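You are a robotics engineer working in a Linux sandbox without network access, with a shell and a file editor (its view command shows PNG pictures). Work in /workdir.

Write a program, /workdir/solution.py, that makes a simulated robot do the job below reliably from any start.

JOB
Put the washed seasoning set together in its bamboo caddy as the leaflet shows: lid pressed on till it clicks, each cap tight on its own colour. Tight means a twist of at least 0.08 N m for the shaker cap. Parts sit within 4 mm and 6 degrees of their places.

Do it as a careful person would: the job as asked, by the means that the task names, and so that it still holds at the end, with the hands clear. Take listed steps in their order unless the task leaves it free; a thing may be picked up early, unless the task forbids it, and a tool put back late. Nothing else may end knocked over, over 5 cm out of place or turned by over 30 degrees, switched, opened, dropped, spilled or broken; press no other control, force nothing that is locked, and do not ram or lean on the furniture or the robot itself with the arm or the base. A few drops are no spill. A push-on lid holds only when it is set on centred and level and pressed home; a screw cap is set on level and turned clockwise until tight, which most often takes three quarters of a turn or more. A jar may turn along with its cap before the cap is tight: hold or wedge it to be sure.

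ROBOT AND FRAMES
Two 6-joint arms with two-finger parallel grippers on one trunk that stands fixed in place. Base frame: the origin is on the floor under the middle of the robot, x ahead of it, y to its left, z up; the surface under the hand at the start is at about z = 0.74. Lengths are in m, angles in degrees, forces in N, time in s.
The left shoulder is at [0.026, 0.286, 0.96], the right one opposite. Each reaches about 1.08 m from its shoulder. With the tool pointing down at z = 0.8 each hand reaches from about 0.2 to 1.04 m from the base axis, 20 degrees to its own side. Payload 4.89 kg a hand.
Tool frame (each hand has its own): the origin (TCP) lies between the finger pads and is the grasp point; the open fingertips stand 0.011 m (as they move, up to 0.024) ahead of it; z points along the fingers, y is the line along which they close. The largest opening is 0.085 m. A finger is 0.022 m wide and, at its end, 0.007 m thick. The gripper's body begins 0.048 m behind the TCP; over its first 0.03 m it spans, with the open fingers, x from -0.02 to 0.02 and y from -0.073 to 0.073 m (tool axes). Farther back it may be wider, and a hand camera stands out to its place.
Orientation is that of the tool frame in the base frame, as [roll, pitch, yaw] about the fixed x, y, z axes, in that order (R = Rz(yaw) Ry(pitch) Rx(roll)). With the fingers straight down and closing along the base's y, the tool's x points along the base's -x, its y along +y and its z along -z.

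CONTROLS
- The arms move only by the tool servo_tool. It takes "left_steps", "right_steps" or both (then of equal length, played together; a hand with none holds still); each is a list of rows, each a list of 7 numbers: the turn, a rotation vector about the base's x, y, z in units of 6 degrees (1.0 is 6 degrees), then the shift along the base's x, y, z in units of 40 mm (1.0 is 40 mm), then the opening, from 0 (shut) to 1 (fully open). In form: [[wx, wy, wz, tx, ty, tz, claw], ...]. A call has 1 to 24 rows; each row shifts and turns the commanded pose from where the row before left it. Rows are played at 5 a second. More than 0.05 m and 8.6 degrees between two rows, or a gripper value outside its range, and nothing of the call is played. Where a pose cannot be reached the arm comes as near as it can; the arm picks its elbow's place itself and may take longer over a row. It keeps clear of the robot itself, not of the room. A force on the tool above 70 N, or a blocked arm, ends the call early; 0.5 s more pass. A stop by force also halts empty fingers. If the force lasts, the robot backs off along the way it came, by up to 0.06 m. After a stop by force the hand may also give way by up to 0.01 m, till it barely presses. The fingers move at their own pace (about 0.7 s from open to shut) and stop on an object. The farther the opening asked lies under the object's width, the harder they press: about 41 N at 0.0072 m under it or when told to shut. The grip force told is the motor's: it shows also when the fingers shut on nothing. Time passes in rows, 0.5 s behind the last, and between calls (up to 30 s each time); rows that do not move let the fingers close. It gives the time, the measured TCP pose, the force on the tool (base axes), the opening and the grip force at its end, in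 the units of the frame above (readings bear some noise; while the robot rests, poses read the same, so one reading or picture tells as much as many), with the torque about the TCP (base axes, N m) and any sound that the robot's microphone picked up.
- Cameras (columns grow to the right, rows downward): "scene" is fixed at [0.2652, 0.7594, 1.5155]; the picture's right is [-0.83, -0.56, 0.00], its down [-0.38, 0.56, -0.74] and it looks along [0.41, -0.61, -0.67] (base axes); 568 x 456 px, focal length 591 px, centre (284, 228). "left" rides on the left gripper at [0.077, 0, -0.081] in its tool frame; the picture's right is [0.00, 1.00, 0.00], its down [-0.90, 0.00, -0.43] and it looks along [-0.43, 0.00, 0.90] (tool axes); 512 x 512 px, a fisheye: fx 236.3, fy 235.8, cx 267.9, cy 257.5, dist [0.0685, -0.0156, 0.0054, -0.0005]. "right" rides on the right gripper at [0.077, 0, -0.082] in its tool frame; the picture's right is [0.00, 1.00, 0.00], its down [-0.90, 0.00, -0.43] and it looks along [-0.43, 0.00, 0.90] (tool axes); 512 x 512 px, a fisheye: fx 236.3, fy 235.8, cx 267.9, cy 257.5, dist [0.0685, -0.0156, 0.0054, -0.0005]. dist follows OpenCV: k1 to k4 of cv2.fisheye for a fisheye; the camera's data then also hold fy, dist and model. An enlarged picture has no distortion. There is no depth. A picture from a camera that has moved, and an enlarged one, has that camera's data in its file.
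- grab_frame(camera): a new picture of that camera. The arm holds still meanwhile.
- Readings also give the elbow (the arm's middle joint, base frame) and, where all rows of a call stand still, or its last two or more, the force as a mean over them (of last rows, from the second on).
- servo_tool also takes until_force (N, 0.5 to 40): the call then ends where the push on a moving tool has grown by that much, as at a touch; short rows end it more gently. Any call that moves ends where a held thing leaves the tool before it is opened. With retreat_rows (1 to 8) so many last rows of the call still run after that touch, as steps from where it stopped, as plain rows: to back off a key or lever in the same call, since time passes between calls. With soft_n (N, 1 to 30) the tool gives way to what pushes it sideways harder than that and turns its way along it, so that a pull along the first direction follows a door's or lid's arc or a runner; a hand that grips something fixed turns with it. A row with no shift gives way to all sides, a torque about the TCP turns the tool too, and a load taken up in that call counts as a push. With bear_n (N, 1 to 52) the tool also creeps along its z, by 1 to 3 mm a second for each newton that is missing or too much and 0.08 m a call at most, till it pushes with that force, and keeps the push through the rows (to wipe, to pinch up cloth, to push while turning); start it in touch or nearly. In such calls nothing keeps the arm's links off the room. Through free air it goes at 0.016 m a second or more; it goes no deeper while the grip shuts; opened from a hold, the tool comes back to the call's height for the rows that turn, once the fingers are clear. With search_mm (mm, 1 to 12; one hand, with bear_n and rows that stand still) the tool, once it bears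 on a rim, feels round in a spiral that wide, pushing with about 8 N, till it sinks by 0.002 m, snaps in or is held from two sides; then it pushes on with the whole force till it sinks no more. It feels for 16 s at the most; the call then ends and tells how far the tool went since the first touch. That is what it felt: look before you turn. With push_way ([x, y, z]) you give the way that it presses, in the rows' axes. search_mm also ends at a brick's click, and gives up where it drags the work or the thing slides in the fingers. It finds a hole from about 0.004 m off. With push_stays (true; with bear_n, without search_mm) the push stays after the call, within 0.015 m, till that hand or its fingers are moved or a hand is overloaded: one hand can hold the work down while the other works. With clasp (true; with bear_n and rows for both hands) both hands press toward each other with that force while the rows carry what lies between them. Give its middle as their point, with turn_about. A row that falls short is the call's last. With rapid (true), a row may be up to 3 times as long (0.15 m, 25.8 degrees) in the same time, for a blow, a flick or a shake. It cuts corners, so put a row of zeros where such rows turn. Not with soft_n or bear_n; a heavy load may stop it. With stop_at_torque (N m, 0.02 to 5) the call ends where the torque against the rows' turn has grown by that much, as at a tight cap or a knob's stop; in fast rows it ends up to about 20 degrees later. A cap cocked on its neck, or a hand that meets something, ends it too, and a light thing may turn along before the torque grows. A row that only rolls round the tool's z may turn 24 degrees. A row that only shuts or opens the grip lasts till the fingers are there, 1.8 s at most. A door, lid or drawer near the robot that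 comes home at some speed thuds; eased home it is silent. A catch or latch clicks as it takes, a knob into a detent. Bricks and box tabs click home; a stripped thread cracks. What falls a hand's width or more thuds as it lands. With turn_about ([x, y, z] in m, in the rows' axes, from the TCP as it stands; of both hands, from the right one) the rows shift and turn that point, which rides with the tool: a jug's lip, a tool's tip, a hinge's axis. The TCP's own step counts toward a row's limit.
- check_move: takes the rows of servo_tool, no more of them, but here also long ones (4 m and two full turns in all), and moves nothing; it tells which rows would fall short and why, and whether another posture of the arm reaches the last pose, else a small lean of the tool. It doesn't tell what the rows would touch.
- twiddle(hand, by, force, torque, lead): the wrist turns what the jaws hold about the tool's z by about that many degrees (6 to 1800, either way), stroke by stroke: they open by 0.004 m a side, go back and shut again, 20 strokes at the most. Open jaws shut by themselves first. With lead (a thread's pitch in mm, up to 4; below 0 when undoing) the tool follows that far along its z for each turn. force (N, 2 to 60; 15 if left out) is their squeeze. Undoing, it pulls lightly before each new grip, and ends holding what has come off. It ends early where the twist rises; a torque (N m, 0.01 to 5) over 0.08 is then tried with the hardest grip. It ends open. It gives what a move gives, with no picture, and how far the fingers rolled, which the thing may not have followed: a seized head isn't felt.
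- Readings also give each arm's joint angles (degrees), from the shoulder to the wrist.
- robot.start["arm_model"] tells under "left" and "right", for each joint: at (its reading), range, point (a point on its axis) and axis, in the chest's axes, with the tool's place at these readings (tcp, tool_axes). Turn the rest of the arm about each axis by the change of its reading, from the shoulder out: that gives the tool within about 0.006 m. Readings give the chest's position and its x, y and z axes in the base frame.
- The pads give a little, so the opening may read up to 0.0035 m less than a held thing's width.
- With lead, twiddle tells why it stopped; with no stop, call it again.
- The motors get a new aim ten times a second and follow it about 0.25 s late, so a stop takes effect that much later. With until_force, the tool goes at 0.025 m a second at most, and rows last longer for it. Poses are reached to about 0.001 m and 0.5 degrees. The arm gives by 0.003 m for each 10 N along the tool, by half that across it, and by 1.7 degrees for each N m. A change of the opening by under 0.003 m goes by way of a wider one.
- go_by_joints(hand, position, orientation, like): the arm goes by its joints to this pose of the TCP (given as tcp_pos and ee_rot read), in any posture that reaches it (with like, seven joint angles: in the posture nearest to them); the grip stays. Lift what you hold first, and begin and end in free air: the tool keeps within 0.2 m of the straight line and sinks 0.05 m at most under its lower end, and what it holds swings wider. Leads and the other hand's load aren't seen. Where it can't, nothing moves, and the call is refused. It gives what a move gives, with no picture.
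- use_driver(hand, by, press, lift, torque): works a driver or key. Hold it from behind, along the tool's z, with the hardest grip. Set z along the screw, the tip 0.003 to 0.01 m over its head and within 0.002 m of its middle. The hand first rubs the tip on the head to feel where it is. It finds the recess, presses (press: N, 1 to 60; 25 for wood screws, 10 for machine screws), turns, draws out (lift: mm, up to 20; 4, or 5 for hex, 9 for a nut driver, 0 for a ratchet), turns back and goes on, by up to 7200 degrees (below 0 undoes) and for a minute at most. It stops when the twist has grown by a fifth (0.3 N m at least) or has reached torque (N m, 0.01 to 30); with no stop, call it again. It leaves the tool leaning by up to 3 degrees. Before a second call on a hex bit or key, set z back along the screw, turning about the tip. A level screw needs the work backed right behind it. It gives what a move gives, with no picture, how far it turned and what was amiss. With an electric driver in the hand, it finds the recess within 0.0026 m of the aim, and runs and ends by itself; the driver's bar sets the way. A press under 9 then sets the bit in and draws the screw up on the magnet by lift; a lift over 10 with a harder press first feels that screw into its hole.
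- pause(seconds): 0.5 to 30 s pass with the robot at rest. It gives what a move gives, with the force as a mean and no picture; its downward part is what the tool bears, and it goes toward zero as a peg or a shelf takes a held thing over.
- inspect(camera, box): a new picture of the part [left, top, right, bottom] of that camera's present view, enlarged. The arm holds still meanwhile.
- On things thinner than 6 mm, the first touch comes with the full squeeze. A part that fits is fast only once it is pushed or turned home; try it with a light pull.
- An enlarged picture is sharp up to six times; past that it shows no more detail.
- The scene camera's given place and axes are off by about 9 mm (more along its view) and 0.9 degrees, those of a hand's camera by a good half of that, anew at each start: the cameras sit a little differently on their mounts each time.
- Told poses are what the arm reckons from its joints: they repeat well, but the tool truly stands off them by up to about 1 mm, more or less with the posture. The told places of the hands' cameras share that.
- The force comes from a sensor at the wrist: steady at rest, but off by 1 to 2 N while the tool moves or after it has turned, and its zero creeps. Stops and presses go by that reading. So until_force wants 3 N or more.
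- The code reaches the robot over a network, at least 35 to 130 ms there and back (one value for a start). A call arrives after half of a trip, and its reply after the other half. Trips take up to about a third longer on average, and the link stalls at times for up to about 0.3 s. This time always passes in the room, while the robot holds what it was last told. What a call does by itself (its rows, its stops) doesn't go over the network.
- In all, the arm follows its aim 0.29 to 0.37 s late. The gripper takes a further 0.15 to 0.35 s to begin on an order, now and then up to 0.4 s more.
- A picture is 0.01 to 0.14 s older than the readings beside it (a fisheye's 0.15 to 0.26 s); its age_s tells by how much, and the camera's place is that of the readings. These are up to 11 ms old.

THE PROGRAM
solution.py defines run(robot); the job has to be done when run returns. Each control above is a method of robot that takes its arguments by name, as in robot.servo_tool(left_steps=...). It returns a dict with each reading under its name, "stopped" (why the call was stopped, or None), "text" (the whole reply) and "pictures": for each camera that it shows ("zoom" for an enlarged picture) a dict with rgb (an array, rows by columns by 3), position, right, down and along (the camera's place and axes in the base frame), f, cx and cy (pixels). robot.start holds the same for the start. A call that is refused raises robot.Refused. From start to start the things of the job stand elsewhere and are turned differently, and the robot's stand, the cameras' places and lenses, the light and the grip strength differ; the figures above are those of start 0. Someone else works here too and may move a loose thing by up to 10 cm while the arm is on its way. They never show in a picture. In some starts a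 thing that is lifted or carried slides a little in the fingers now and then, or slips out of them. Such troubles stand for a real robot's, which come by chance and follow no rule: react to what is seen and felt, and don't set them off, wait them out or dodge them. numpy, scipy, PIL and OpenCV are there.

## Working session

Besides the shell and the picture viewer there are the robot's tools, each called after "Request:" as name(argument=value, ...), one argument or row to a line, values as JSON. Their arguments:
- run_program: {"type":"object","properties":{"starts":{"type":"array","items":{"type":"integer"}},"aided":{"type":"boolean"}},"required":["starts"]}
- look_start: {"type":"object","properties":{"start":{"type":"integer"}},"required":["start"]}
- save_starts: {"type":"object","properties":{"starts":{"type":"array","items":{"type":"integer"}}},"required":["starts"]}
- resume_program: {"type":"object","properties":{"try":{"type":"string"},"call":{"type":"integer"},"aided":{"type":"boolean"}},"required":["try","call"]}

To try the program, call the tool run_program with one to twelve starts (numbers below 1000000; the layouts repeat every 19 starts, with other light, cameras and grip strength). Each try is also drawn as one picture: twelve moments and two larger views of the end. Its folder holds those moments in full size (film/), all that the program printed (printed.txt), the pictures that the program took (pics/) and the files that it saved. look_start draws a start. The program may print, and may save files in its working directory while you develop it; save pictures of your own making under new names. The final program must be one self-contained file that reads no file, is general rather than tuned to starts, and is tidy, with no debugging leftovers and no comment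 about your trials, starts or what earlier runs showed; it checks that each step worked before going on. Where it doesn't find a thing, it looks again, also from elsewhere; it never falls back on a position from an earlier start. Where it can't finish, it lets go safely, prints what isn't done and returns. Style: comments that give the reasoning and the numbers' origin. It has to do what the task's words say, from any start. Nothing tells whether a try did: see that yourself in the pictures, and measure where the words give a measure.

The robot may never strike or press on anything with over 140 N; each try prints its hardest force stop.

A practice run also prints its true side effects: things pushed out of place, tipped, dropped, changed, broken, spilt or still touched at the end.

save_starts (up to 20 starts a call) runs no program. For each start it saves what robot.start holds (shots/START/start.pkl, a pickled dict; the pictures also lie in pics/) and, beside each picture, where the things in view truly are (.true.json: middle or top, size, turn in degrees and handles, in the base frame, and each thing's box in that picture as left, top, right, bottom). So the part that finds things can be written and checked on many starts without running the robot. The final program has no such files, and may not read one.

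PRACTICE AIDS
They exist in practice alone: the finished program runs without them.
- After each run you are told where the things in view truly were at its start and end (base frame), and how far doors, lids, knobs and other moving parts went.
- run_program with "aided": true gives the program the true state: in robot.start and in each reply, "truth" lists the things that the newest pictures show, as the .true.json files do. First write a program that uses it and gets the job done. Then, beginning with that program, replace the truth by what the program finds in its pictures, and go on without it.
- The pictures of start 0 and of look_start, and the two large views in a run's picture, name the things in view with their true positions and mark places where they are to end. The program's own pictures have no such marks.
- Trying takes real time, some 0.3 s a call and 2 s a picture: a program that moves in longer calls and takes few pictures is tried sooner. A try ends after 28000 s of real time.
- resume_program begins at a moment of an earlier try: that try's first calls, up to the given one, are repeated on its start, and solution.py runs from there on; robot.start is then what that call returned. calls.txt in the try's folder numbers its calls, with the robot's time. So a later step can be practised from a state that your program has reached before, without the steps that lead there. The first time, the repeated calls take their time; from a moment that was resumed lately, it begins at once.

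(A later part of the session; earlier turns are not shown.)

Request:
run_program(
  starts=[38,53,40,41,42,43,44,46],
)

```text
start 38: the program ran to its end; ended at 853 s after 471 calls; force stops 0; side effects: none; picture: runs/013_start38/film.png
truly, at the start (base frame, m): clear tub middle [0.802, 0.28, 0.776], turned 180.0 degrees; dipper well middle [0.622, -0.039, 0.763], turned 126.0 degrees; corner cup middle [0.564, -0.121, 0.765], turned 146.0 degrees; corner cup middle [0.642, -0.469, 0.765], turned -57.0 degrees; corner cup middle [0.73, -0.144, 0.765], turned 11.0 degrees; corner cup middle [0.951, -0.285, 0.765], turned -19.0 degrees; little dipper middle [0.611, 0.061, 0.77], turned 145.0 degrees; seal frame middle [0.627, 0.257, 0.745], turned -92.0 degrees; chilli shaker middle [0.632, -0.359, 0.78], turned 163.0 degrees; cumin shaker middle [0.761, -0.319, 0.78], turned 66.0 degrees; peppercorn shaker middle [0.684, -0.23, 0.78], turned -66.0 degrees; tub lid middle [0.719, 0.482, 0.756], turned -5.0 degrees; shaker cap middle [0.586, -0.21, 0.748], turned 61.0 degrees; shaker cap middle [0.603, 0.119, 0.748], turned 46.0 degrees; shaker cap middle [0.825, -0.202, 0.748], turned 31.0 degrees; bamboo caddy middle [0.79, 0.047, 0.752], turned -90.0 degrees
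truly, at the end (base frame, m): clear tub middle [0.791, 0.086, 0.784], turned 179.0 degrees; dipper well middle [0.791, 0.086, 0.775], turned 180.0 degrees; corner cup middle [0.757, 0.054, 0.777], turned -180.0 degrees; corner cup middle [0.824, 0.052, 0.777], turned -91.0 degrees; corner cup middle [0.824, 0.12, 0.777], turned -1.0 degrees; corner cup middle [0.759, 0.12, 0.777], turned 89.0 degrees; little dipper middle [0.791, 0.087, 0.788], turned -92.0 degrees; seal frame middle [0.791, 0.087, 0.819], turned -91.0 degrees; chilli shaker middle [0.853, -0.037, 0.788], turned -178.0 degrees; cumin shaker middle [0.789, -0.037, 0.788], turned 92.0 degrees; peppercorn shaker middle [0.725, -0.036, 0.788], turned -89.0 degrees; tub lid middle [0.791, 0.086, 0.834], turned -1.0 degrees; shaker cap middle [0.853, -0.037, 0.825], turned -101.0 degrees; shaker cap middle [0.789, -0.037, 0.825], turned -132.0 degrees; shaker cap middle [0.725, -0.036, 0.825], turned -133.0 degrees
Trouble: the dipper well is not where it was.
Trouble: stopped in row 2 (left hand): the held thing left the tool; the commanded pose is now the measured one.

start 53: the program ran to its end; ended at 993 s after 554 calls; force stops 0; side effects: none; picture: runs/013_start53/film.png
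truly, at the start (base frame, m): clear tub middle [0.915, 0.333, 0.776], turned -14.0 degrees; dipper well middle [0.725, 0.164, 0.763], turned -163.0 degrees; corner cup middle [0.804, -0.202, 0.765], turned -176.0 degrees; corner cup middle [0.734, 0.025, 0.765], turned -23.0 degrees; corner cup middle [0.733, -0.105, 0.765], turned 73.0 degrees; corner cup middle [0.765, -0.418, 0.765], turned 156.0 degrees; little dipper middle [1.043, -0.051, 0.77], turned -61.0 degrees; seal frame middle [0.72, 0.314, 0.745], turned -97.0 degrees; chilli shaker middle [1.003, -0.308, 0.78], turned -12.0 degrees; cumin shaker middle [0.919, -0.223, 0.78], turned 21.0 degrees; peppercorn shaker middle [0.675, -0.294, 0.78], turned 132.0 degrees; tub lid middle [0.796, 0.556, 0.756], turned 26.0 degrees; shaker cap middle [0.898, -0.069, 0.748], turned 118.0 degrees; shaker cap middle [0.717, -0.215, 0.748], turned -14.0 degrees; shaker cap middle [0.788, -0.301, 0.748], turned 43.0 degrees
truly, at the end (base frame, m): clear tub middle [0.893, 0.134, 0.784], turned -1.0 degrees; corner cup middle [0.859, 0.101, 0.777], turned 178.0 degrees; corner cup middle [0.927, 0.166, 0.777], turned -1.0 degrees; corner cup middle [0.925, 0.099, 0.777], turned -92.0 degrees; corner cup middle [0.861, 0.168, 0.777], turned 88.0 degrees; little dipper middle [0.893, 0.135, 0.788], turned -91.0 degrees; seal frame middle [0.894, 0.134, 0.819], turned -91.0 degrees; chilli shaker middle [0.953, 0.011, 0.788], turned 0.0 degrees; cumin shaker middle [0.89, 0.013, 0.788], turned 91.0 degrees; peppercorn shaker middle [0.826, 0.014, 0.788], turned 180.0 degrees; tub lid middle [0.893, 0.134, 0.834], turned -1.0 degrees; shaker cap middle [0.953, 0.011, 0.825], turned -62.0 degrees; shaker cap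 middle [0.89, 0.013, 0.825], turned -178.0 degrees; shaker cap middle [0.826, 0.014, 0.825], turned -121.0 degrees
Trouble: the caddy is not where it was.
Trouble: the corner cup is not where it was.

start 40: the program ran to its end; ended at 817 s after 454 calls; force stops 0; side effects: none; picture: runs/013_start40/film.png
truly, at the start (base frame, m): clear tub middle [0.875, 0.246, 0.776], turned -95.0 degrees; dipper well middle [0.791, -0.168, 0.763], turned -68.0 degrees; corner cup middle [0.872, -0.187, 0.765], turned -108.0 degrees; corner cup middle [0.834, -0.296, 0.765], turned 114.0 degrees; corner cup middle [0.674, -0.356, 0.765], turned 12.0 degrees; corner cup middle [0.607, -0.103, 0.765], turned -40.0 degrees; little dipper middle [0.584, -0.271, 0.77], turned 178.0 degrees; seal frame middle [0.653, 0.109, 0.745], turned 91.0 degrees; chilli shaker middle [0.677, -0.486, 0.78], turned -5.0 degrees; cumin shaker middle [0.954, -0.428, 0.78], turned 86.0 degrees; peppercorn shaker middle [0.783, -0.377, 0.78], turned -177.0 degrees; tub lid middle [0.859, 0.448, 0.756], turned 35.0 degrees; shaker cap middle [0.689, -0.207, 0.748], turned 4.0 degrees; shaker cap middle [0.612, -0.012, 0.748], turned -124.0 degrees; shaker cap middle [0.958, -0.258, 0.748], turned -111.0 degrees; bamboo caddy middle [0.84, -0.003, 0.752], turned -90.0 degrees
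truly, at the end (base frame, m): clear tub middle [0.846, 0.034, 0.784], turned -94.0 degrees; corner cup middle [0.877, -0.001, 0.777], turned -93.0 degrees; corner cup middle [0.811, 0.002, 0.777], turned 176.0 degrees; corner cup middle [0.815, 0.07, 0.777], turned 86.0 degrees; corner cup middle [0.881, 0.065, 0.777], turned -3.0 degrees; little dipper middle [0.845, 0.034, 0.788], turned -93.0 degrees; seal frame middle [0.846, 0.034, 0.819], turned 86.0 degrees; chilli shaker middle [0.902, -0.092, 0.788], turned -1.0 degrees; cumin shaker middle [0.839, -0.088, 0.788], turned 87.0 degrees; peppercorn shaker middle [0.775, -0.084, 0.788], turned 177.0 degrees; tub lid middle [0.846, 0.034, 0.834], turned -3.0 degrees; shaker cap middle [0.902, -0.092, 0.825], turned -176.0 degrees; shaker cap middle [0.839, -0.088, 0.825], turned 38.0 degrees; shaker cap middle [0.775, -0.084, 0.825], turned 82.0 degrees
Trouble: the dipper well is not where it was.

start 41: the program ran to its end; ended at 898 s after 511 calls; force stops 0; side effects: none; picture: runs/013_start41/film.png
truly, at the start (base frame, m): clear tub middle [0.952, 0.296, 0.776], turned 86.0 degrees; dipper well middle [0.826, 0.238, 0.763], turned 103.0 degrees; corner cup middle [0.983, -0.22, 0.765], turned 99.0 degrees; corner cup middle [0.849, -0.237, 0.765], turned -110.0 degrees; corner cup middle [0.887, -0.474, 0.765], turned -62.0 degrees; corner cup middle [0.735, -0.176, 0.765], turned 106.0 degrees; little dipper middle [0.834, -0.127, 0.77], turned 174.0 degrees; seal frame middle [0.704, 0.268, 0.745], turned 99.0 degrees; chilli shaker middle [0.688, -0.052, 0.78], turned 24.0 degrees; cumin shaker middle [0.724, -0.345, 0.78], turned -163.0 degrees; peppercorn shaker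 middle [0.805, -0.364, 0.78], turned -31.0 degrees; tub lid middle [0.798, 0.477, 0.756], turned -97.0 degrees; shaker cap middle [0.881, -0.133, 0.748], turned -7.0 degrees; shaker cap middle [0.63, -0.146, 0.748], turned 166.0 degrees; shaker cap middle [0.602, -0.031, 0.748], turned 103.0 degrees; bamboo caddy middle [0.84, 0.047, 0.752], turned -90.0 degrees
truly, at the end (base frame, m): clear tub middle [0.841, 0.084, 0.784], turned 88.0 degrees; corner cup middle [0.808, 0.118, 0.777], turned 88.0 degrees; corner cup middle [0.876, 0.117, 0.777], turned -2.0 degrees; corner cup middle [0.873, 0.05, 0.777], turned -92.0 degrees; corner cup middle [0.807, 0.052, 0.777], turned 178.0 degrees; little dipper middle [0.842, 0.085, 0.788], turned -92.0 degrees; seal frame middle [0.841, 0.084, 0.819], turned 89.0 degrees; chilli shaker middle [0.903, -0.038, 0.788], turned 1.0 degrees; cumin shaker middle [0.839, -0.037, 0.788], turned -180.0 degrees; peppercorn shaker middle [0.775, -0.036, 0.788], turned 1.0 degrees; tub lid middle [0.841, 0.084, 0.834], turned -91.0 degrees; shaker cap middle [0.903, -0.038, 0.825], turned -150.0 degrees; shaker cap middle [0.839, -0.037, 0.825], turned -14.0 degrees; shaker cap middle [0.775, -0.036, 0.825], turned -73.0 degrees
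Trouble: the corner cup is not where it was.

start 42: the program ran to its end; ended at 787 s after 394 calls; force stops 0; side effects: none; picture: runs/013_start42/film.png
truly, at the start (base frame, m): clear tub middle [0.863, 0.169, 0.776], turned -101.0 degrees; dipper well middle [0.859, -0.208, 0.763], turned 91.0 degrees; corner cup middle [0.856, -0.538, 0.765], turned 156.0 degrees; corner cup middle [0.652, -0.356, 0.765], turned 87.0 degrees; corner cup middle [0.778, -0.407, 0.765], turned 6.0 degrees; corner cup middle [0.948, -0.355, 0.765], turned 115.0 degrees; little dipper middle [0.86, -0.278, 0.77], turned 10.0 degrees; seal frame middle [0.648, 0.229, 0.745], turned -135.0 degrees; chilli shaker middle [0.637, -0.566, 0.78], turned -98.0 degrees; cumin shaker middle [0.651, -0.44, 0.78], turned 157.0 degrees; peppercorn shaker middle [0.725, -0.255, 0.78], turned -135.0 degrees; tub lid middle [0.738, 0.432, 0.756], turned 77.0 degrees; shaker cap middle [0.647, -0.264, 0.748], turned -8.0 degrees; shaker cap middle [0.58, -0.459, 0.748], turned -136.0 degrees; shaker cap middle [0.93, -0.261, 0.748], turned -21.0 degrees; bamboo caddy middle [0.79, -0.053, 0.752], turned -90.0 degrees
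truly, at the end (base frame, m): clear tub middle [0.863, 0.169, 0.776], turned -101.0 degrees; dipper well middle [0.859, -0.208, 0.763], turned 91.0 degrees; corner cup middle [0.856, -0.538, 0.765], turned 156.0 degrees; corner cup middle [0.652, -0.356, 0.765], turned 87.0 degrees; corner cup middle [0.778, -0.407, 0.765], turned 6.0 degrees; corner cup middle [0.948, -0.355, 0.765], turned 115.0 degrees; little dipper middle [0.86, -0.278, 0.77], turned 10.0 degrees; seal frame middle [0.648, 0.229, 0.745], turned -135.0 degrees; chilli shaker middle [0.637, -0.566, 0.78], turned -98.0 degrees; cumin shaker middle [0.651, -0.44, 0.78], turned 157.0 degrees; peppercorn shaker middle [0.725, -0.255, 0.78], turned -135.0 degrees; tub lid middle [0.738, 0.432, 0.756], turned 77.0 degrees; shaker cap middle [0.647, -0.264, 0.748], turned -8.0 degrees; shaker cap middle [0.58, -0.459, 0.748], turned -136.0 degrees; shaker cap middle [0.93, -0.261, 0.748], turned -21.0 degrees
Trouble: the caddy is not where it was.
Trouble: the caddy is not where it was.
Trouble: the caddy is not where it was.
Trouble: the caddy is not where it was.
Trouble: the caddy is not where it was.
Trouble: the caddy is not where it was.
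Trouble: the caddy is not where it was.
Trouble: the caddy is not where it was.
Trouble: the caddy is not where it was.
Trouble: the caddy is not where it was.
Trouble: the caddy is not where it was.
Stopped, since ten tries at one step have failed. Not in place: tub, dipper well, corner cup, corner cup, corner cup, corner cup, dipper, seal frame, lid, green shaker, yellow shaker, red shaker, green cap, yellow cap, red cap.

start 43: the program ran to its end; ended at 872 s after 471 calls; force stops 0; side effects: none; picture: runs/013_start43/film.png
truly, at the start (base frame, m): clear tub middle [0.845, 0.407, 0.776], turned -177.0 degrees; dipper well middle [0.638, 0.142, 0.763], turned -79.0 degrees; corner cup middle [0.724, -0.144, 0.765], turned -83.0 degrees; corner cup middle [0.918, -0.184, 0.765], turned 37.0 degrees; corner cup middle [0.785, -0.041, 0.765], turned -16.0 degrees; corner cup middle [0.814, -0.179, 0.765], turned 171.0 degrees; little dipper middle [0.669, -0.013, 0.77], turned -126.0 degrees; seal frame middle [0.638, 0.384, 0.745], turned -15.0 degrees; chilli shaker middle [0.614, -0.311, 0.78], turned -159.0 degrees; cumin shaker middle [0.909, -0.317, 0.78], turned -170.0 degrees; peppercorn shaker middle [0.923, -0.066, 0.78], turned 149.0 degrees; tub lid middle [0.746, 0.632, 0.756], turned 102.0 degrees; shaker cap middle [0.726, -0.232, 0.748], turned 68.0 degrees; shaker cap middle [0.806, -0.393, 0.748], turned 17.0 degrees; shaker cap middle [0.578, -0.103, 0.748], turned -84.0 degrees; bamboo caddy middle [0.79, 0.147, 0.752], turned -90.0 degrees
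truly, at the end (base frame, m): clear tub middle [0.789, 0.184, 0.784], turned 179.0 degrees; dipper well middle [0.788, 0.184, 0.775], turned -92.0 degrees; corner cup middle [0.822, 0.216, 0.777], turned -1.0 degrees; corner cup middle [0.755, 0.151, 0.777], turned 179.0 degrees; corner cup middle [0.756, 0.217, 0.777], turned 89.0 degrees; corner cup middle [0.821, 0.15, 0.777], turned -91.0 degrees; seal frame middle [0.788, 0.183, 0.819], turned -1.0 degrees; chilli shaker middle [0.852, 0.061, 0.788], turned -89.0 degrees; cumin shaker middle [0.788, 0.061, 0.788], turned -179.0 degrees; peppercorn shaker middle [0.724, 0.062, 0.788], turned -179.0 degrees; tub lid middle [0.789, 0.184, 0.834], turned 89.0 degrees; shaker cap middle [0.852, 0.061, 0.825], turned -95.0 degrees; shaker cap middle [0.788, 0.061, 0.825], turned -131.0 degrees; shaker cap middle [0.724, 0.062, 0.825], turned 118.0 degrees; bamboo caddy middle [0.789, 0.147, 0.752], turned -91.0 degrees
Trouble: the corner cup is not where it was.

start 44: the program ran to its end; ended at 552 s after 273 calls; force stops 0; side effects: none; picture: runs/013_start44/film.png
truly, at the start (base frame, m): clear tub middle [0.872, 0.402, 0.776], turned -86.0 degrees; dipper well middle [0.66, 0.546, 0.763], turned -168.0 degrees; corner cup middle [0.815, -0.039, 0.765], turned -119.0 degrees; corner cup middle [0.92, -0.053, 0.765], turned -101.0 degrees; corner cup middle [0.693, -0.141, 0.765], turned -41.0 degrees; corner cup middle [0.963, -0.192, 0.765], turned 40.0 degrees; little dipper middle [0.613, 0.264, 0.77], turned 177.0 degrees; seal frame middle [0.654, 0.38, 0.745], turned -101.0 degrees; chilli shaker middle [0.799, -0.203, 0.78], turned -100.0 degrees; cumin shaker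 middle [0.754, -0.299, 0.78], turned -22.0 degrees; peppercorn shaker middle [0.685, -0.253, 0.78], turned -106.0 degrees; tub lid middle [0.823, 0.614, 0.756], turned -31.0 degrees; shaker cap middle [0.641, -0.038, 0.748], turned -153.0 degrees; shaker cap middle [0.574, -0.041, 0.748], turned -125.0 degrees; shaker cap middle [0.579, 0.158, 0.748], turned -157.0 degrees; bamboo caddy middle [0.79, 0.147, 0.752], turned -90.0 degrees
truly, at the end (base frame, m): clear tub middle [0.872, 0.402, 0.776], turned -86.0 degrees; dipper well middle [0.66, 0.546, 0.763], turned -168.0 degrees; corner cup middle [0.815, -0.039, 0.765], turned -119.0 degrees; corner cup middle [0.92, -0.053, 0.765], turned -101.0 degrees; corner cup middle [0.693, -0.141, 0.765], turned -41.0 degrees; corner cup middle [0.963, -0.192, 0.765], turned 40.0 degrees; little dipper middle [0.613, 0.264, 0.77], turned 177.0 degrees; seal frame middle [0.654, 0.38, 0.745], turned -101.0 degrees; chilli shaker middle [0.799, -0.203, 0.78], turned -100.0 degrees; cumin shaker middle [0.754, -0.299, 0.78], turned -22.0 degrees; peppercorn shaker middle [0.685, -0.253, 0.78], turned -106.0 degrees; tub lid middle [0.823, 0.614, 0.756], turned -31.0 degrees; shaker cap middle [0.641, -0.038, 0.748], turned -153.0 degrees; shaker cap middle [0.574, -0.041, 0.748], turned -125.0 degrees; shaker cap middle [0.579, 0.158, 0.748], turned -157.0 degrees; bamboo caddy middle [0.79, 0.147, 0.752], turned -90.0 degrees
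Trouble: the caddy is not where it was.
Trouble: the caddy is not where it was.
Trouble: the caddy is not where it was.
Trouble: the caddy is not where it was.
Trouble: the caddy is not where it was.
Trouble: the caddy is not where it was.
Trouble: the caddy is not where it was.
Trouble: the caddy is not where it was.
Trouble: the caddy is not where it was.
Trouble: the caddy is not where it was.
Trouble: the caddy is not where it was.
Stopped, since ten tries at one step have failed. Not in place: tub, dipper well, corner cup, corner cup, corner cup, corner cup, dipper, seal frame, lid, green shaker, yellow shaker, red shaker, green cap, yellow cap, red cap.

start 46: the program ran to its end; ended at 942 s after 529 calls; force stops 0; side effects: none; picture: runs/013_start46/film.png
truly, at the start (base frame, m): clear tub middle [0.976, 0.323, 0.776], turned 137.0 degrees; dipper well middle [0.73, 0.067, 0.763], turned 51.0 degrees; corner cup middle [1.009, -0.256, 0.765], turned 39.0 degrees; corner cup middle [0.651, -0.148, 0.765], turned 91.0 degrees; corner cup middle [0.834, -0.129, 0.765], turned 101.0 degrees; corner cup middle [0.758, -0.293, 0.765], turned -65.0 degrees; little dipper middle [0.748, 0.01, 0.77], turned 140.0 degrees; seal frame middle [0.731, 0.314, 0.745], turned -102.0 degrees; chilli shaker middle [1.024, -0.426, 0.78], turned -43.0 degrees; cumin shaker middle [0.865, -0.331, 0.78], turned -94.0 degrees; peppercorn shaker middle [0.736, -0.39, 0.78], turned -21.0 degrees; tub lid middle [0.924, 0.584, 0.756], turned 75.0 degrees; shaker cap middle [0.931, -0.156, 0.748], turned -22.0 degrees; shaker cap middle [0.744, -0.133, 0.748], turned -2.0 degrees; shaker cap middle [0.671, -0.301, 0.748], turned -156.0 degrees
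truly, at the end (base frame, m): clear tub middle [0.89, 0.084, 0.784], turned 90.0 degrees; dipper well middle [0.89, 0.084, 0.775], turned 90.0 degrees; corner cup middle [0.857, 0.051, 0.777], turned 180.0 degrees; corner cup middle [0.923, 0.051, 0.777], turned -90.0 degrees; corner cup middle [0.923, 0.118, 0.777], turned 0.0 degrees; corner cup middle [0.857, 0.118, 0.777], turned 90.0 degrees; little dipper middle [0.891, 0.083, 0.788], turned -91.0 degrees; seal frame middle [0.89, 0.084, 0.819], turned -90.0 degrees; chilli shaker middle [0.953, -0.038, 0.788], turned 1.0 degrees; cumin shaker middle [0.89, -0.038, 0.788], turned -88.0 degrees; peppercorn shaker middle [0.826, -0.038, 0.788], turned 1.0 degrees; tub lid middle [0.89, 0.084, 0.834], turned 0.0 degrees; shaker cap middle [0.953, -0.038, 0.825], turned 159.0 degrees; shaker cap middle [0.89, -0.038, 0.825], turned 180.0 degrees; shaker cap middle [0.826, -0.038, 0.825], turned 40.0 degrees
```

```bash
cd /workdir; for s in 42 44; do echo == $s; grep -v "seek\|hues" runs/013_start$s/log.txt | cut -c1-400 | head -34; done; echo == 53;  grep -B14 "TROUBLE the caddy" runs/013_start53/log.txt | cut -c1-400
```

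```text
== 42
[3 5s]   v0 wide caddy 0.00 F ([0.0, 0.0, 0.0], 0)
[7 13s]   v2 cal caddy 0.94 F [-7.2  2.7 -6.6  0.2 -0.1 -0. ]
[10 19s]   v3 cal caddy 0.92 F [ 1.9  0.8 -7.1  0.1 -0.  -0.1]
[13 25s]   v4 cal caddy 0.95 F [ 3.6 10.3 -6.8  0.   0.  -0. ]
[16 30s]   v5 cal caddy 0.95 F [-6.  11.6 -7.   0.2 -0.  -0.1]
[19 35s]   v6 cal caddy 0.95  [-5.6 12.9 -6.3  0.2 -0.1 -0. ]
[22 40s]   v7 cal caddy 0.97  [ 4.  11.5 -6.2 -0.  -0.  -0. ]
[25 46s]   v8 cal caddy 0.97  [ 3.2  1.8 -7.8  0.   0.2 -0. ]
[28 52s]   v9 cal caddy 0.90  [-6.7  3.2 -8.2  0.1  0.2 -0.1]
[28 52s]     misses [[0.3, 0.3, 0.4, -0.0, -0.2, 0.0], [-0.2, -0.2, -0.1, 0.2, -0.2, -0.0], [0.2, -0.2, 0.2, 0.2, 0.1, 0.0], [0.1, -0.4, 0.0, 0.1, 0.1, -0.0], [-0.3, 0.2, 0.6, 0.1, 0.1, 0.0], [-0.2, 0.2, 0.2, 0.1, 0.1, 0.0], [0.3, -0.0, -0.7, 0.2, 0.0, 0.0], [-0.1, 0.0, -0.6, -0.0, 0.0, -0.0]]
[28 52s] mount left [ 6.4 -2.2 -7.1 -0.2  0.   0.3] 0.74 [ 76.89  -0.01 -80.96] [ 0.4 -0.2  0.1 -0.1  0.   0. ]
[32 61s]   v10 leaf leaflet 0.98 F ([0.984, 0.058, 0.738], 0)
[35 67s]   v11 wide caddy 0.00 F ([0.0, 0.0, 0.0], 0)
[42 82s]   v16 wide caddy 0.00 F ([0.0, 0.0, 0.0], 0)
[54 100s]   v24 cal caddy 0.51 F [ 3.6  7.8 -1.3 -0.1 -0.1  0.2]
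[54 100s] TROUBLE the caddy is not where it was
[60 112s]   v25 wide caddy 0.00 F ([0.0, 0.0, 0.0], 0)
[66 126s]   v27 wide caddy 0.00 F ([0.0, 0.0, 0.0], 0)
[70 133s]   v29 wide caddy 0.00 F ([0.0, 0.0, 0.0], 0)
[79 150s]   v34 cal caddy 0.56 F [-3.1  1.9 -4.   0.2 -0.1 -0.2]
[82 155s]   v35 cal caddy 0.94 F [ -4.1  -6.2 -10.8  -0.2  -0.1  -0. ]
[85 161s]   v36 cal caddy 0.94 F [ -0.8  -3.7 -10.8   0.2  -0.3  -0.1]
[88 166s]   v37 cal caddy 0.94 F [ -3.   -0.1 -10.8   0.4  -0.1  -0. ]
[91 171s]   v38 cal caddy 0.95  [ -4.5   2.2 -10.    0.7   0.   -0. ]
[94 176s]   v39 cal caddy 0.97  [ 0.8 -1.9 -8.4  0.5 -0.4  0.1]
[97 182s]   v40 cal caddy 0.98  [ -3.5  -7.6 -12.3  -0.   -0.3   0.1]
[100 188s]   v41 cal caddy 0.94  [ -9.5  -2.8 -13.1  -0.   -0.1  -0. ]
[100 188s]     misses [[2.3, 3.0, 6.1, 0.8, -0.9, -0.2], [0.4, -1.6, -0.8, 0.6, 0.6, 0.0], [0.2, 0.2, -0.7, -0.5, 0.5, -0.0], [-1.2, 0.2, -0.8, -0.3, -0.8, 0.0], [-0.6, -0.7, -0.8, -0.2, -0.5, 0.0], [-0.4, -0.0, -1.8, -0.0, 0.5, 0.1], [0.0, -0.6, -1.5, 0.9, 0.3, 0.1], [-0.9, -0.5, 0.3, 0.5, -1.0, -0.0]]
[100 188s] mount right [ -4.1   1.3 -11.3  -0.4   1.    0.2] 7.14 [ 76.93   0.09 -81.76] [-0.6  0.4 -0.1 -0.1  0.   0. ]
[100 188s] TROUBLE the caddy is not where it was
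[104 198s]   v42 wide caddy 0.00 F ([0.0, 0.0, 0.0], 0)
[110 211s]   v44 wide caddy 0.00 F ([0.0, 0.0, 0.0], 0)
[114 219s]   v46 wide caddy 0.00 F ([0.0, 0.0, 0.0], 0)
[125 235s]   v53 cal caddy 0.55 F [-1.9  5.3 -0.7 -0.  -0.2 -0.2]
== 44
[5 9s]   v0 wide caddy 0.00 F ([0.0, 0.0, 0.0], 0)
[9 17s]   v2 cal caddy 0.96 F [-3.1 -9.   7.   0.  -0.3 -0.1]
[12 22s]   v3 cal caddy 0.94 F [-5.2  2.8  7.3  0.3 -0.2 -0.1]
[15 27s]   v4 cal caddy 0.96 F [-16.5   0.4   7.6   0.2   0.2   0. ]
[18 33s]   v5 cal caddy 0.95 F [-14.7 -11.2   7.5  -0.2   0.1  -0.1]
[21 37s]   v6 cal caddy 0.97  [-13.6 -15.1   9.5  -0.4  -0.    0. ]
[24 43s]   v7 cal caddy 0.97  [-20.3  -2.3   6.5  -0.3   0.4   0. ]
[27 48s]   v8 cal caddy 0.97  [-7.4  4.   5.1  0.3  0.2 -0.1]
[30 53s]   v9 cal caddy 0.98  [-1.  -8.8  8.7  0.2 -0.2 -0.1]
[30 53s]     misses [[-0.1, 0.2, -0.3, 0.0, 0.3, -0.0], [-0.2, 0.4, -0.1, -0.3, -0.2, -0.0], [-0.0, -0.0, 0.1, 0.2, -0.5, 0.1], [-0.2, 0.0, 0.1, 0.4, 0.0, -0.0], [0.3, -0.1, 0.2, 0.3, 0.1, 0.1], [0.1, 0.0, 0.2, -0.2, -0.3, 0.1], [0.2, -0.3, -0.4, -0.3, 0.1, -0.1], [0.1, -0.3, 0.1, 0.1, 0.5, -0.0]]
[30 53s] mount left [-0.9 -6.9  8.   0.4 -0.5 -0.4] 0.52 [ 76.8    0.04 -80.83] [ 0.5  0.   0.  -0.  -0.  -0.1]
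[34 62s]   v10 leaf leaflet 0.96 F ([1.005, 0.127, 0.738], -4)
[37 68s]   v11 wide caddy 0.00 F ([0.0, 0.0, 0.0], 0)
[52 86s]   v24 wide caddy 0.00 F ([0.0, 0.0, 0.0], 0)
[61 106s]   v29 cal caddy 0.48 F [-0.3  9.8 -1.7  0.1  0.1  0.2]
[61 106s] TROUBLE the caddy is not where it was
[68 120s]   v30 wide caddy 0.00 F ([0.0, 0.0, 0.0], 0)
[72 126s]   v32 wide caddy 0.00 F ([0.0, 0.0, 0.0], 0)
[77 135s]   v35 wide caddy 0.00 F ([0.0, 0.0, 0.0], 0)
[82 150s]   v36 cal caddy 0.50 F [-1.   9.7 -1.1  0.2  0.1  0.2]
[82 150s] TROUBLE the caddy is not where it was
[89 164s]   v37 wide caddy 0.00 F ([0.0, 0.0, 0.0], 0)
[93 168s]   v39 wide caddy 0.00 F ([0.0, 0.0, 0.0], 0)
[98 177s]   v42 wide caddy 0.00 F ([0.0, 0.0, 0.0], 0)
[103 192s]   v43 cal caddy 0.47 F [ 8.7  9.7 -2.   0.  -0.2 -0.1]
[103 192s] TROUBLE the caddy is not where it was
[110 206s]   v44 wide caddy 0.00 F ([0.0, 0.0, 0.0], 0)
[114 211s]   v46 wide caddy 0.00 F ([0.0, 0.0, 0.0], 0)
[120 220s]   v50 wide caddy 0.00 F ([0.0, 0.0, 0.0], 0)
[125 234s]   v51 cal caddy 0.50 F [-0.9  9.9 -1.1  0.2  0.1  0.2]
[125 234s] TROUBLE the caddy is not where it was
[132 248s]   v52 wide caddy 0.00 F ([0.0, 0.0, 0.0], 0)
[136 253s]   v54 wide caddy 0.00 F ([0.0, 0.0, 0.0], 0)
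[142 262s]   v58 wide caddy 0.00 F ([0.0, 0.0, 0.0], 0)
== 53
[46 70s]   v20 seek red cap 0.99  ([0.899, -0.07, 0.739], 0)
[49 87s]   v21 wide caddy 0.00 F ([0.0, 0.0, 0.0], 0)
[50 87s]   v22 seek corner cup 0.37  ([1.096, 0.319, 0.741], 64)
[51 87s]   v23 seek lid 1.00  ([0.797, 0.556, 0.739], 26)
[56 104s]   v24 cal caddy 0.62 F [ 3.5 -2.9 -6.9  0.4  0.   0.5]
[59 110s]   v25 cal caddy 0.96  [  6.3   2.5 -10.    0.   -0.2   0.9]
[62 115s]   v26 cal caddy 0.95  [-1.6  6.  -9.9  0.3 -0.1  0.8]
[65 121s]   v27 cal caddy 0.95 F [ -4.5  -2.1 -10.8   0.2  -0.    0.8]
[68 125s]   v28 cal caddy 0.95  [ -6.7  -0.2 -11.    0.3   0.1   0.9]
[71 131s]   v29 cal caddy 0.96  [-1.8  8.  -9.4  0.3 -0.   0.9]
[74 136s]   v30 cal caddy 0.97  [ 6.5  2.7 -9.6  0.1 -0.1  0.9]
[77 142s]   v31 cal caddy 0.95  [  1.   -5.3 -10.9  -0.   -0.1   0.9]
[77 142s]     misses [[0.4, 1.4, 3.2, 0.7, 0.0, -0.4], [0.4, -0.4, -0.6, 0.1, 0.2, 0.1], [-0.2, 0.1, -0.4, -0.1, -0.1, 0.0], [-0.2, -0.6, -0.6, 0.2, -0.4, 0.0], [-0.1, -0.0, -0.4, 0.2, -0.2, 0.1], [-0.0, 0.1, -0.6, -0.0, 0.0, 0.1], [0.1, -0.4, -0.5, 0.1, 0.2, 0.1], [-0.5, -0.3, -0.0, 0.3, -0.1, 0.0]]
[77 142s] mount right [  2.6  -2.8 -10.3   0.1   0.3   0.5] 3.49 [ 76.8    0.11 -82.16] [-0.8  0.3  0.3  0.   0.1 -0. ]
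[77 142s] TROUBLE the caddy is not where it was
```

```bash
cd /workdir && grep -v "seek\|hues\|cal caddy\|misses\|wide" runs/013_start40/log.txt | cut -c1-130 | sed -n '/PLAN seal/,$p' | sed 's/servo_tool ..stopped in//; s/: the torque grew.*//'
```

```text
[242 418s] PLAN seal frame left 0 10 True 3
[246 423s]   v73 meas seal frame 0.86  [ 0.7  0.9  0.1 -0.1 -0.  -0. ]
[249 428s] grip 9.6 40.2 [ 0.2 -0.4  0.1]
[253 434s]   v74 held seal frame 0.94  [ 0.4  0.2  0.4  0.1 -0.   0.2]
[254 434s]   v75 meas tub 0.97  [ 3.   0.3  0.1 -0.  -0.   0.5]
[256 438s] down 0 True [ 0.1  0.6 -0.4 -0.1 -0.  -0.4] [-0.2 -0.2  0.9]
[260 442s]   v76 meas seal frame 0.84  [ 0.2  0.7  0.  -0.3 -0.1 -0.3]
[260 442s] PLAN lid left 0 28 True 0
[264 448s]   v77 meas lid 0.97  [-0.2  1.   0.2 -0.  -0.   0. ]
[267 453s] grip 27.6 39.2 [ 0.1 -0.1 -0.2]
[271 460s]   v78 held lid 0.80  [-0.3  1.2 -0.3 -0.   0.   0. ]
[272 460s]   v79 meas seal frame 0.87  [ 0.2  0.1  0.2 -0.  -0.   0.1]
[274 464s] down 0 True [ 0.4 -0.5  1.5  0.   0.   0.4] [0.4 0.2 0.4]
[274 464s] slid -0.2
[275 466s]    ! servo_tool ['heard: snap']
[275 466s] press 26 [0.84206393 0.03464244 0.85389486] [-4.9  2.3 25.3]
[280 473s]   v80 meas lid 0.88  [-0.5 -0.4  0.1 -0.   0.1  0.3]
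[280 473s] PLAN green shaker right 0 42 True 1
[286 483s]   v81 meas green shaker 0.97  [ 0.7  0.6  0.1 -0.   0.1  0.1]
[289 489s] grip 42.0 39.3 [ 0.  -0.2  0. ]
[293 497s]   v82 held green shaker 0.95  [ 0.2  0.5 -0.2  0.1  0.3  0.1]
[294 497s]   v83 meas caddy 0.99  [-2.1 -0.4  0.2 -0.   0.1 -0. ]
[296 501s] down 0 True [-0.4  0.   0.4  0.2  0.4  0. ] [ 0.  -0.1  0.5]
[300 506s]   v84 meas green shaker 0.97  [-0.5 -0.3  0.  -0.1  0.3 -0.1]
[300 506s] PLAN yellow shaker right 0 42 True 1
[304 511s]   v85 meas yellow shaker 0.87  [ 0.1  0.5  0.1 -0.   0.1  0.2]
[307 517s] grip 42.0 39.6 [0.6 0.6 0.3]
[311 525s]   v86 held yellow shaker 0.84  [ 0.2  0.4 -0.4  0.1  0.3 -0. ]
[312 525s]   v87 meas caddy 0.98  [ 0.1  0.   0.1 -0.   0.  -0.2]
[314 529s] down 0 True [-0.  -0.6  0.8 -0.1 -0.3  0. ] [-0.2  0.   0.3]
[318 534s]   v88 meas yellow shaker 0.85  [-0.2 -0.8 -0.  -0.   0.3  0.1]
[318 534s] PLAN red shaker right 0 42 True 1
[322 539s]   v89 meas red shaker 0.98  [ 1.1  0.3  0.2 -0.   0.1  0.3]
[325 545s] grip 42.0 39.3 [ 0.1  0.1 -0.3]
[330 554s]   v90 held red shaker 0.96  [ 0.3  0.6 -0.2  0.   0.3  0. ]
[331 554s]   v91 meas caddy 0.91  [-0.1 -0.1  0.3 -0.  -0.   0.1]
[333 558s] down 0 True [-0.2 -0.2  0.2 -0.1  0.   0.3] [ 0.6 -0.4  0.6]
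[337 563s]   v92 meas red shaker 0.98  [-0.3 -0.5  0.2 -0.1  0.3  0.3]
[337 563s] PLAN green cap right 0 37 True 7
[341 572s]   v93 meas green cap 1.00  [-1.1  1.3  0.3  0.  -0.   0.9]
[344 577s] grip 36.7 39.4 [-0.6 -0.5  0.3]
[348 584s]   v94 held green cap 0.94  [-0.2  0.2 -0.6  0.1 -0.  -0. ]
[349 584s]   v95 meas green shaker 0.95  [-1.   0.6  0.1 -0.  -0.   0. ]
[351 588s] down 0 True [0.  0.4 5.  0.2 0.1 0.1] [0.  0.1 0.8]
[351 588s] slid 0.1
[352 593s] screw 165 [ 0.4 -0.5 -0.6] [ 5.7 -2.6  3.1] 0.0 36.7
[353 595s] screw 218 [ 0.5 -0.5 -1.5] [ 2.1 -3.3  4.2] 0.02 36.7
[357 608s] regrip [-2.3  1.6  1.2] 0.01 0.0
[358 614s] screw 382 [-0.  -0.8 -4.8] [ 4.4 -0.2  0.9] 0.02 36.7
[359 618s] screw 525 [-0.4 -0.1 -6. ] [ 0.9 -3.2  2.3] 0.09 36.7
[363 632s] regrip [-1.9  0.7  0.9] 0.0 -0.01
[364 634s]    !  row 4 (right hand)
[364 634s] screw 541 [ 0.9 -0.3 -7.1] [ 0.4 -0.7 -0.1] -0.04 36.0
[365 636s]    !  row 7 (right hand)
[365 636s] screw 546 [ 0.8 -0.3 -4.7] [ 0.3  0.  -1.6] 0.0 36.0
[370 641s]   v96 meas green cap 0.97  [ 0.2 -0.5  0.2  0.1 -0.1 -0.3]
[370 641s] PLAN yellow cap right 0 37 True 6
[374 650s]   v97 meas yellow cap 1.00  [-2.5  1.2  0.2  0.  -0.  -0.2]
[377 656s] grip 36.4 39.2 [ 0.2  0.2 -0.2]
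[381 662s]   v98 held yellow cap 0.94  [-0.2  0.4 -0.3  0.1 -0.1 -0. ]
[382 662s]   v99 meas yellow shaker 0.98  [-1.8  0.6  0.1 -0.  -0.  -0.1]
[384 666s] down 0 True [ 0.4 -0.   4.7  0.1 -0.   0.1] [-0.1 -0.5  0.9]
[384 666s] slid 0.1
[385 671s] screw 165 [-0.5 -1.1 -0.7] [ 2.9 -1.6  3.3] 0.01 36.4
[386 674s] screw 225 [-0.7 -0.1 -1.3] [ 0.8 -1.1  5.3] 0.01 36.4
[390 688s] regrip [-3.   1.6  1.7] 0.0 0.0
[391 693s] screw 390 [-0.  -0.5 -3.9] [2.9 0.8 1.8] 0.01 36.7
[392 698s] screw 532 [-0.  0. -5.] [ 4.4 -0.7  4. ] 0.12 36.7
[396 712s] regrip [-2.   1.5  0.7] 0.01 0.0
[397 713s]    !  row 3 (right hand)
[397 713s] screw 542 [-0.   0.  -7.2] [0.4 0.  0.8] -0.01 36.7
[398 715s]    !  row 6 (right hand)
[398 715s] screw 547 [-0.1  0.1 -5.1] [-0.6  0.1 -1.7] 0.01 36.7
[403 720s]   v100 meas yellow cap 1.00  [ 0.4 -0.4  0.2  0.2 -0.1 -0.3]
[403 720s] PLAN red cap right -5 37 True 19
[407 728s]   v101 meas red cap 1.00  [-2.8  1.9  0.4  0.   0.  -0.3]
[410 733s] grip 36.7 38.9 [-0.2  0.1  0.1]
[414 740s]   v102 held red cap 0.97  [-0.3  0.9 -0.3  0.1 -0.  -0. ]
[415 740s]   v103 meas red shaker 0.89  [-2.  -3.   0.1 -0.  -0.  -3.2]
[417 743s] down 0 True [-0.1 -0.2  5.   0.1 -0.1 -0.1] [ 0.1 -0.2  0.6]
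[417 743s] slid -0.9
[418 748s] screw 150 [-0.9  0.8 -0.9] [ 5.1 -2.6  2.6] 0.0 36.7
[419 749s] screw 158 [-0.9  0.9 -1. ] [ 2.3 -1.2  4. ] 0.03 36.7
[423 760s] regrip [-2.   1.9  1. ] -0.02 -0.02
[424 766s] screw 322 [-0.7  1.  -3.6] [ 4.8 -2.1  2.1] 0.02 36.7
[425 767s] screw 345 [-0.5  1.4 -3.8] [ 1.7 -1.   2.6] 0.01 36.7
[429 778s] regrip [-2.2  1.7  0.9] -0.01 -0.02
[430 784s] screw 510 [-0.7  0.9 -6.4] [ 4.3 -1.9  2.1] 0.02 36.4
[431 785s] screw 532 [-0.5  1.3 -6.6] [ 2.8 -1.   2.7] 0.12 36.4
[435 796s] regrip [-2.5  1.4  0.9] -0.01 -0.01
[436 797s]    !  row 3 (right hand)
[436 797s] screw 540 [ 1.4 -1.  -7.5] [ 0.4 -1.   0.5] 0.0 36.7
[437 799s]    !  row 7 (right hand)
[437 799s] screw 546 [ 1.4 -1.2 -4.6] [ 0.2 -0.8 -1.7] 0.01 36.7
[442 805s]   v104 meas red cap 1.00  [-0.2  0.3  0.5 -0.2 -0.1  0. ]
[445 809s]   v105 meas caddy 0.87  [ 3.4 -0.1  0.3  0.1 -0.  -3.5]
[446 809s]   v106 meas lid 0.92  [-2.9 -0.   0.1 -0.1 -0.2  0.1]
[446 809s] review lid [-0.6  0.6  0.1 -0.1 -0.2  0.2]
[447 809s]   v107 meas green shaker 0.98  [ 1.2 -0.3 -0.2 -0.2  0.2  0.8]
[447 809s] review green shaker [-0.3  0.1 -0.2 -0.2  0.2  0.8]
[448 809s]   v108 meas yellow shaker 0.80  [1.9 0.1 0.1 0.  0.1 0.9]
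[448 809s] review yellow shaker [-0.1  0.   0.1  0.   0.1  0.8]
[449 809s]   v109 meas red shaker 0.84  [ 2.5  3.7 -0.1 -0.2 -0.   5. ]
[449 809s] review red shaker [-0.   0.3 -0.1 -0.2 -0.   2.1]
[450 809s]   v110 meas green cap 0.88  [ 1.   0.5 -0.1 -0.2 -0.1 -0. ]
[450 809s] review green cap [-0.2  0.3 -0.1 -0.2 -0.1  0. ]
[451 809s]   v111 meas yellow cap 0.96  [ 1.8  0.3 -0.2 -0.1 -0.4  0. ]
[451 809s] review yellow cap [ 0.2 -0.2 -0.2 -0.1 -0.4  0. ]
[452 809s]   v112 meas red cap 1.00  [ 2.6  3.5 -0.1  0.1 -0.1 -0.1]
[452 809s] review red cap [-0.1  0.4 -0.1  0.1 -0.1 -0. ]
[454 816s] END real 1066 cpu 55
```

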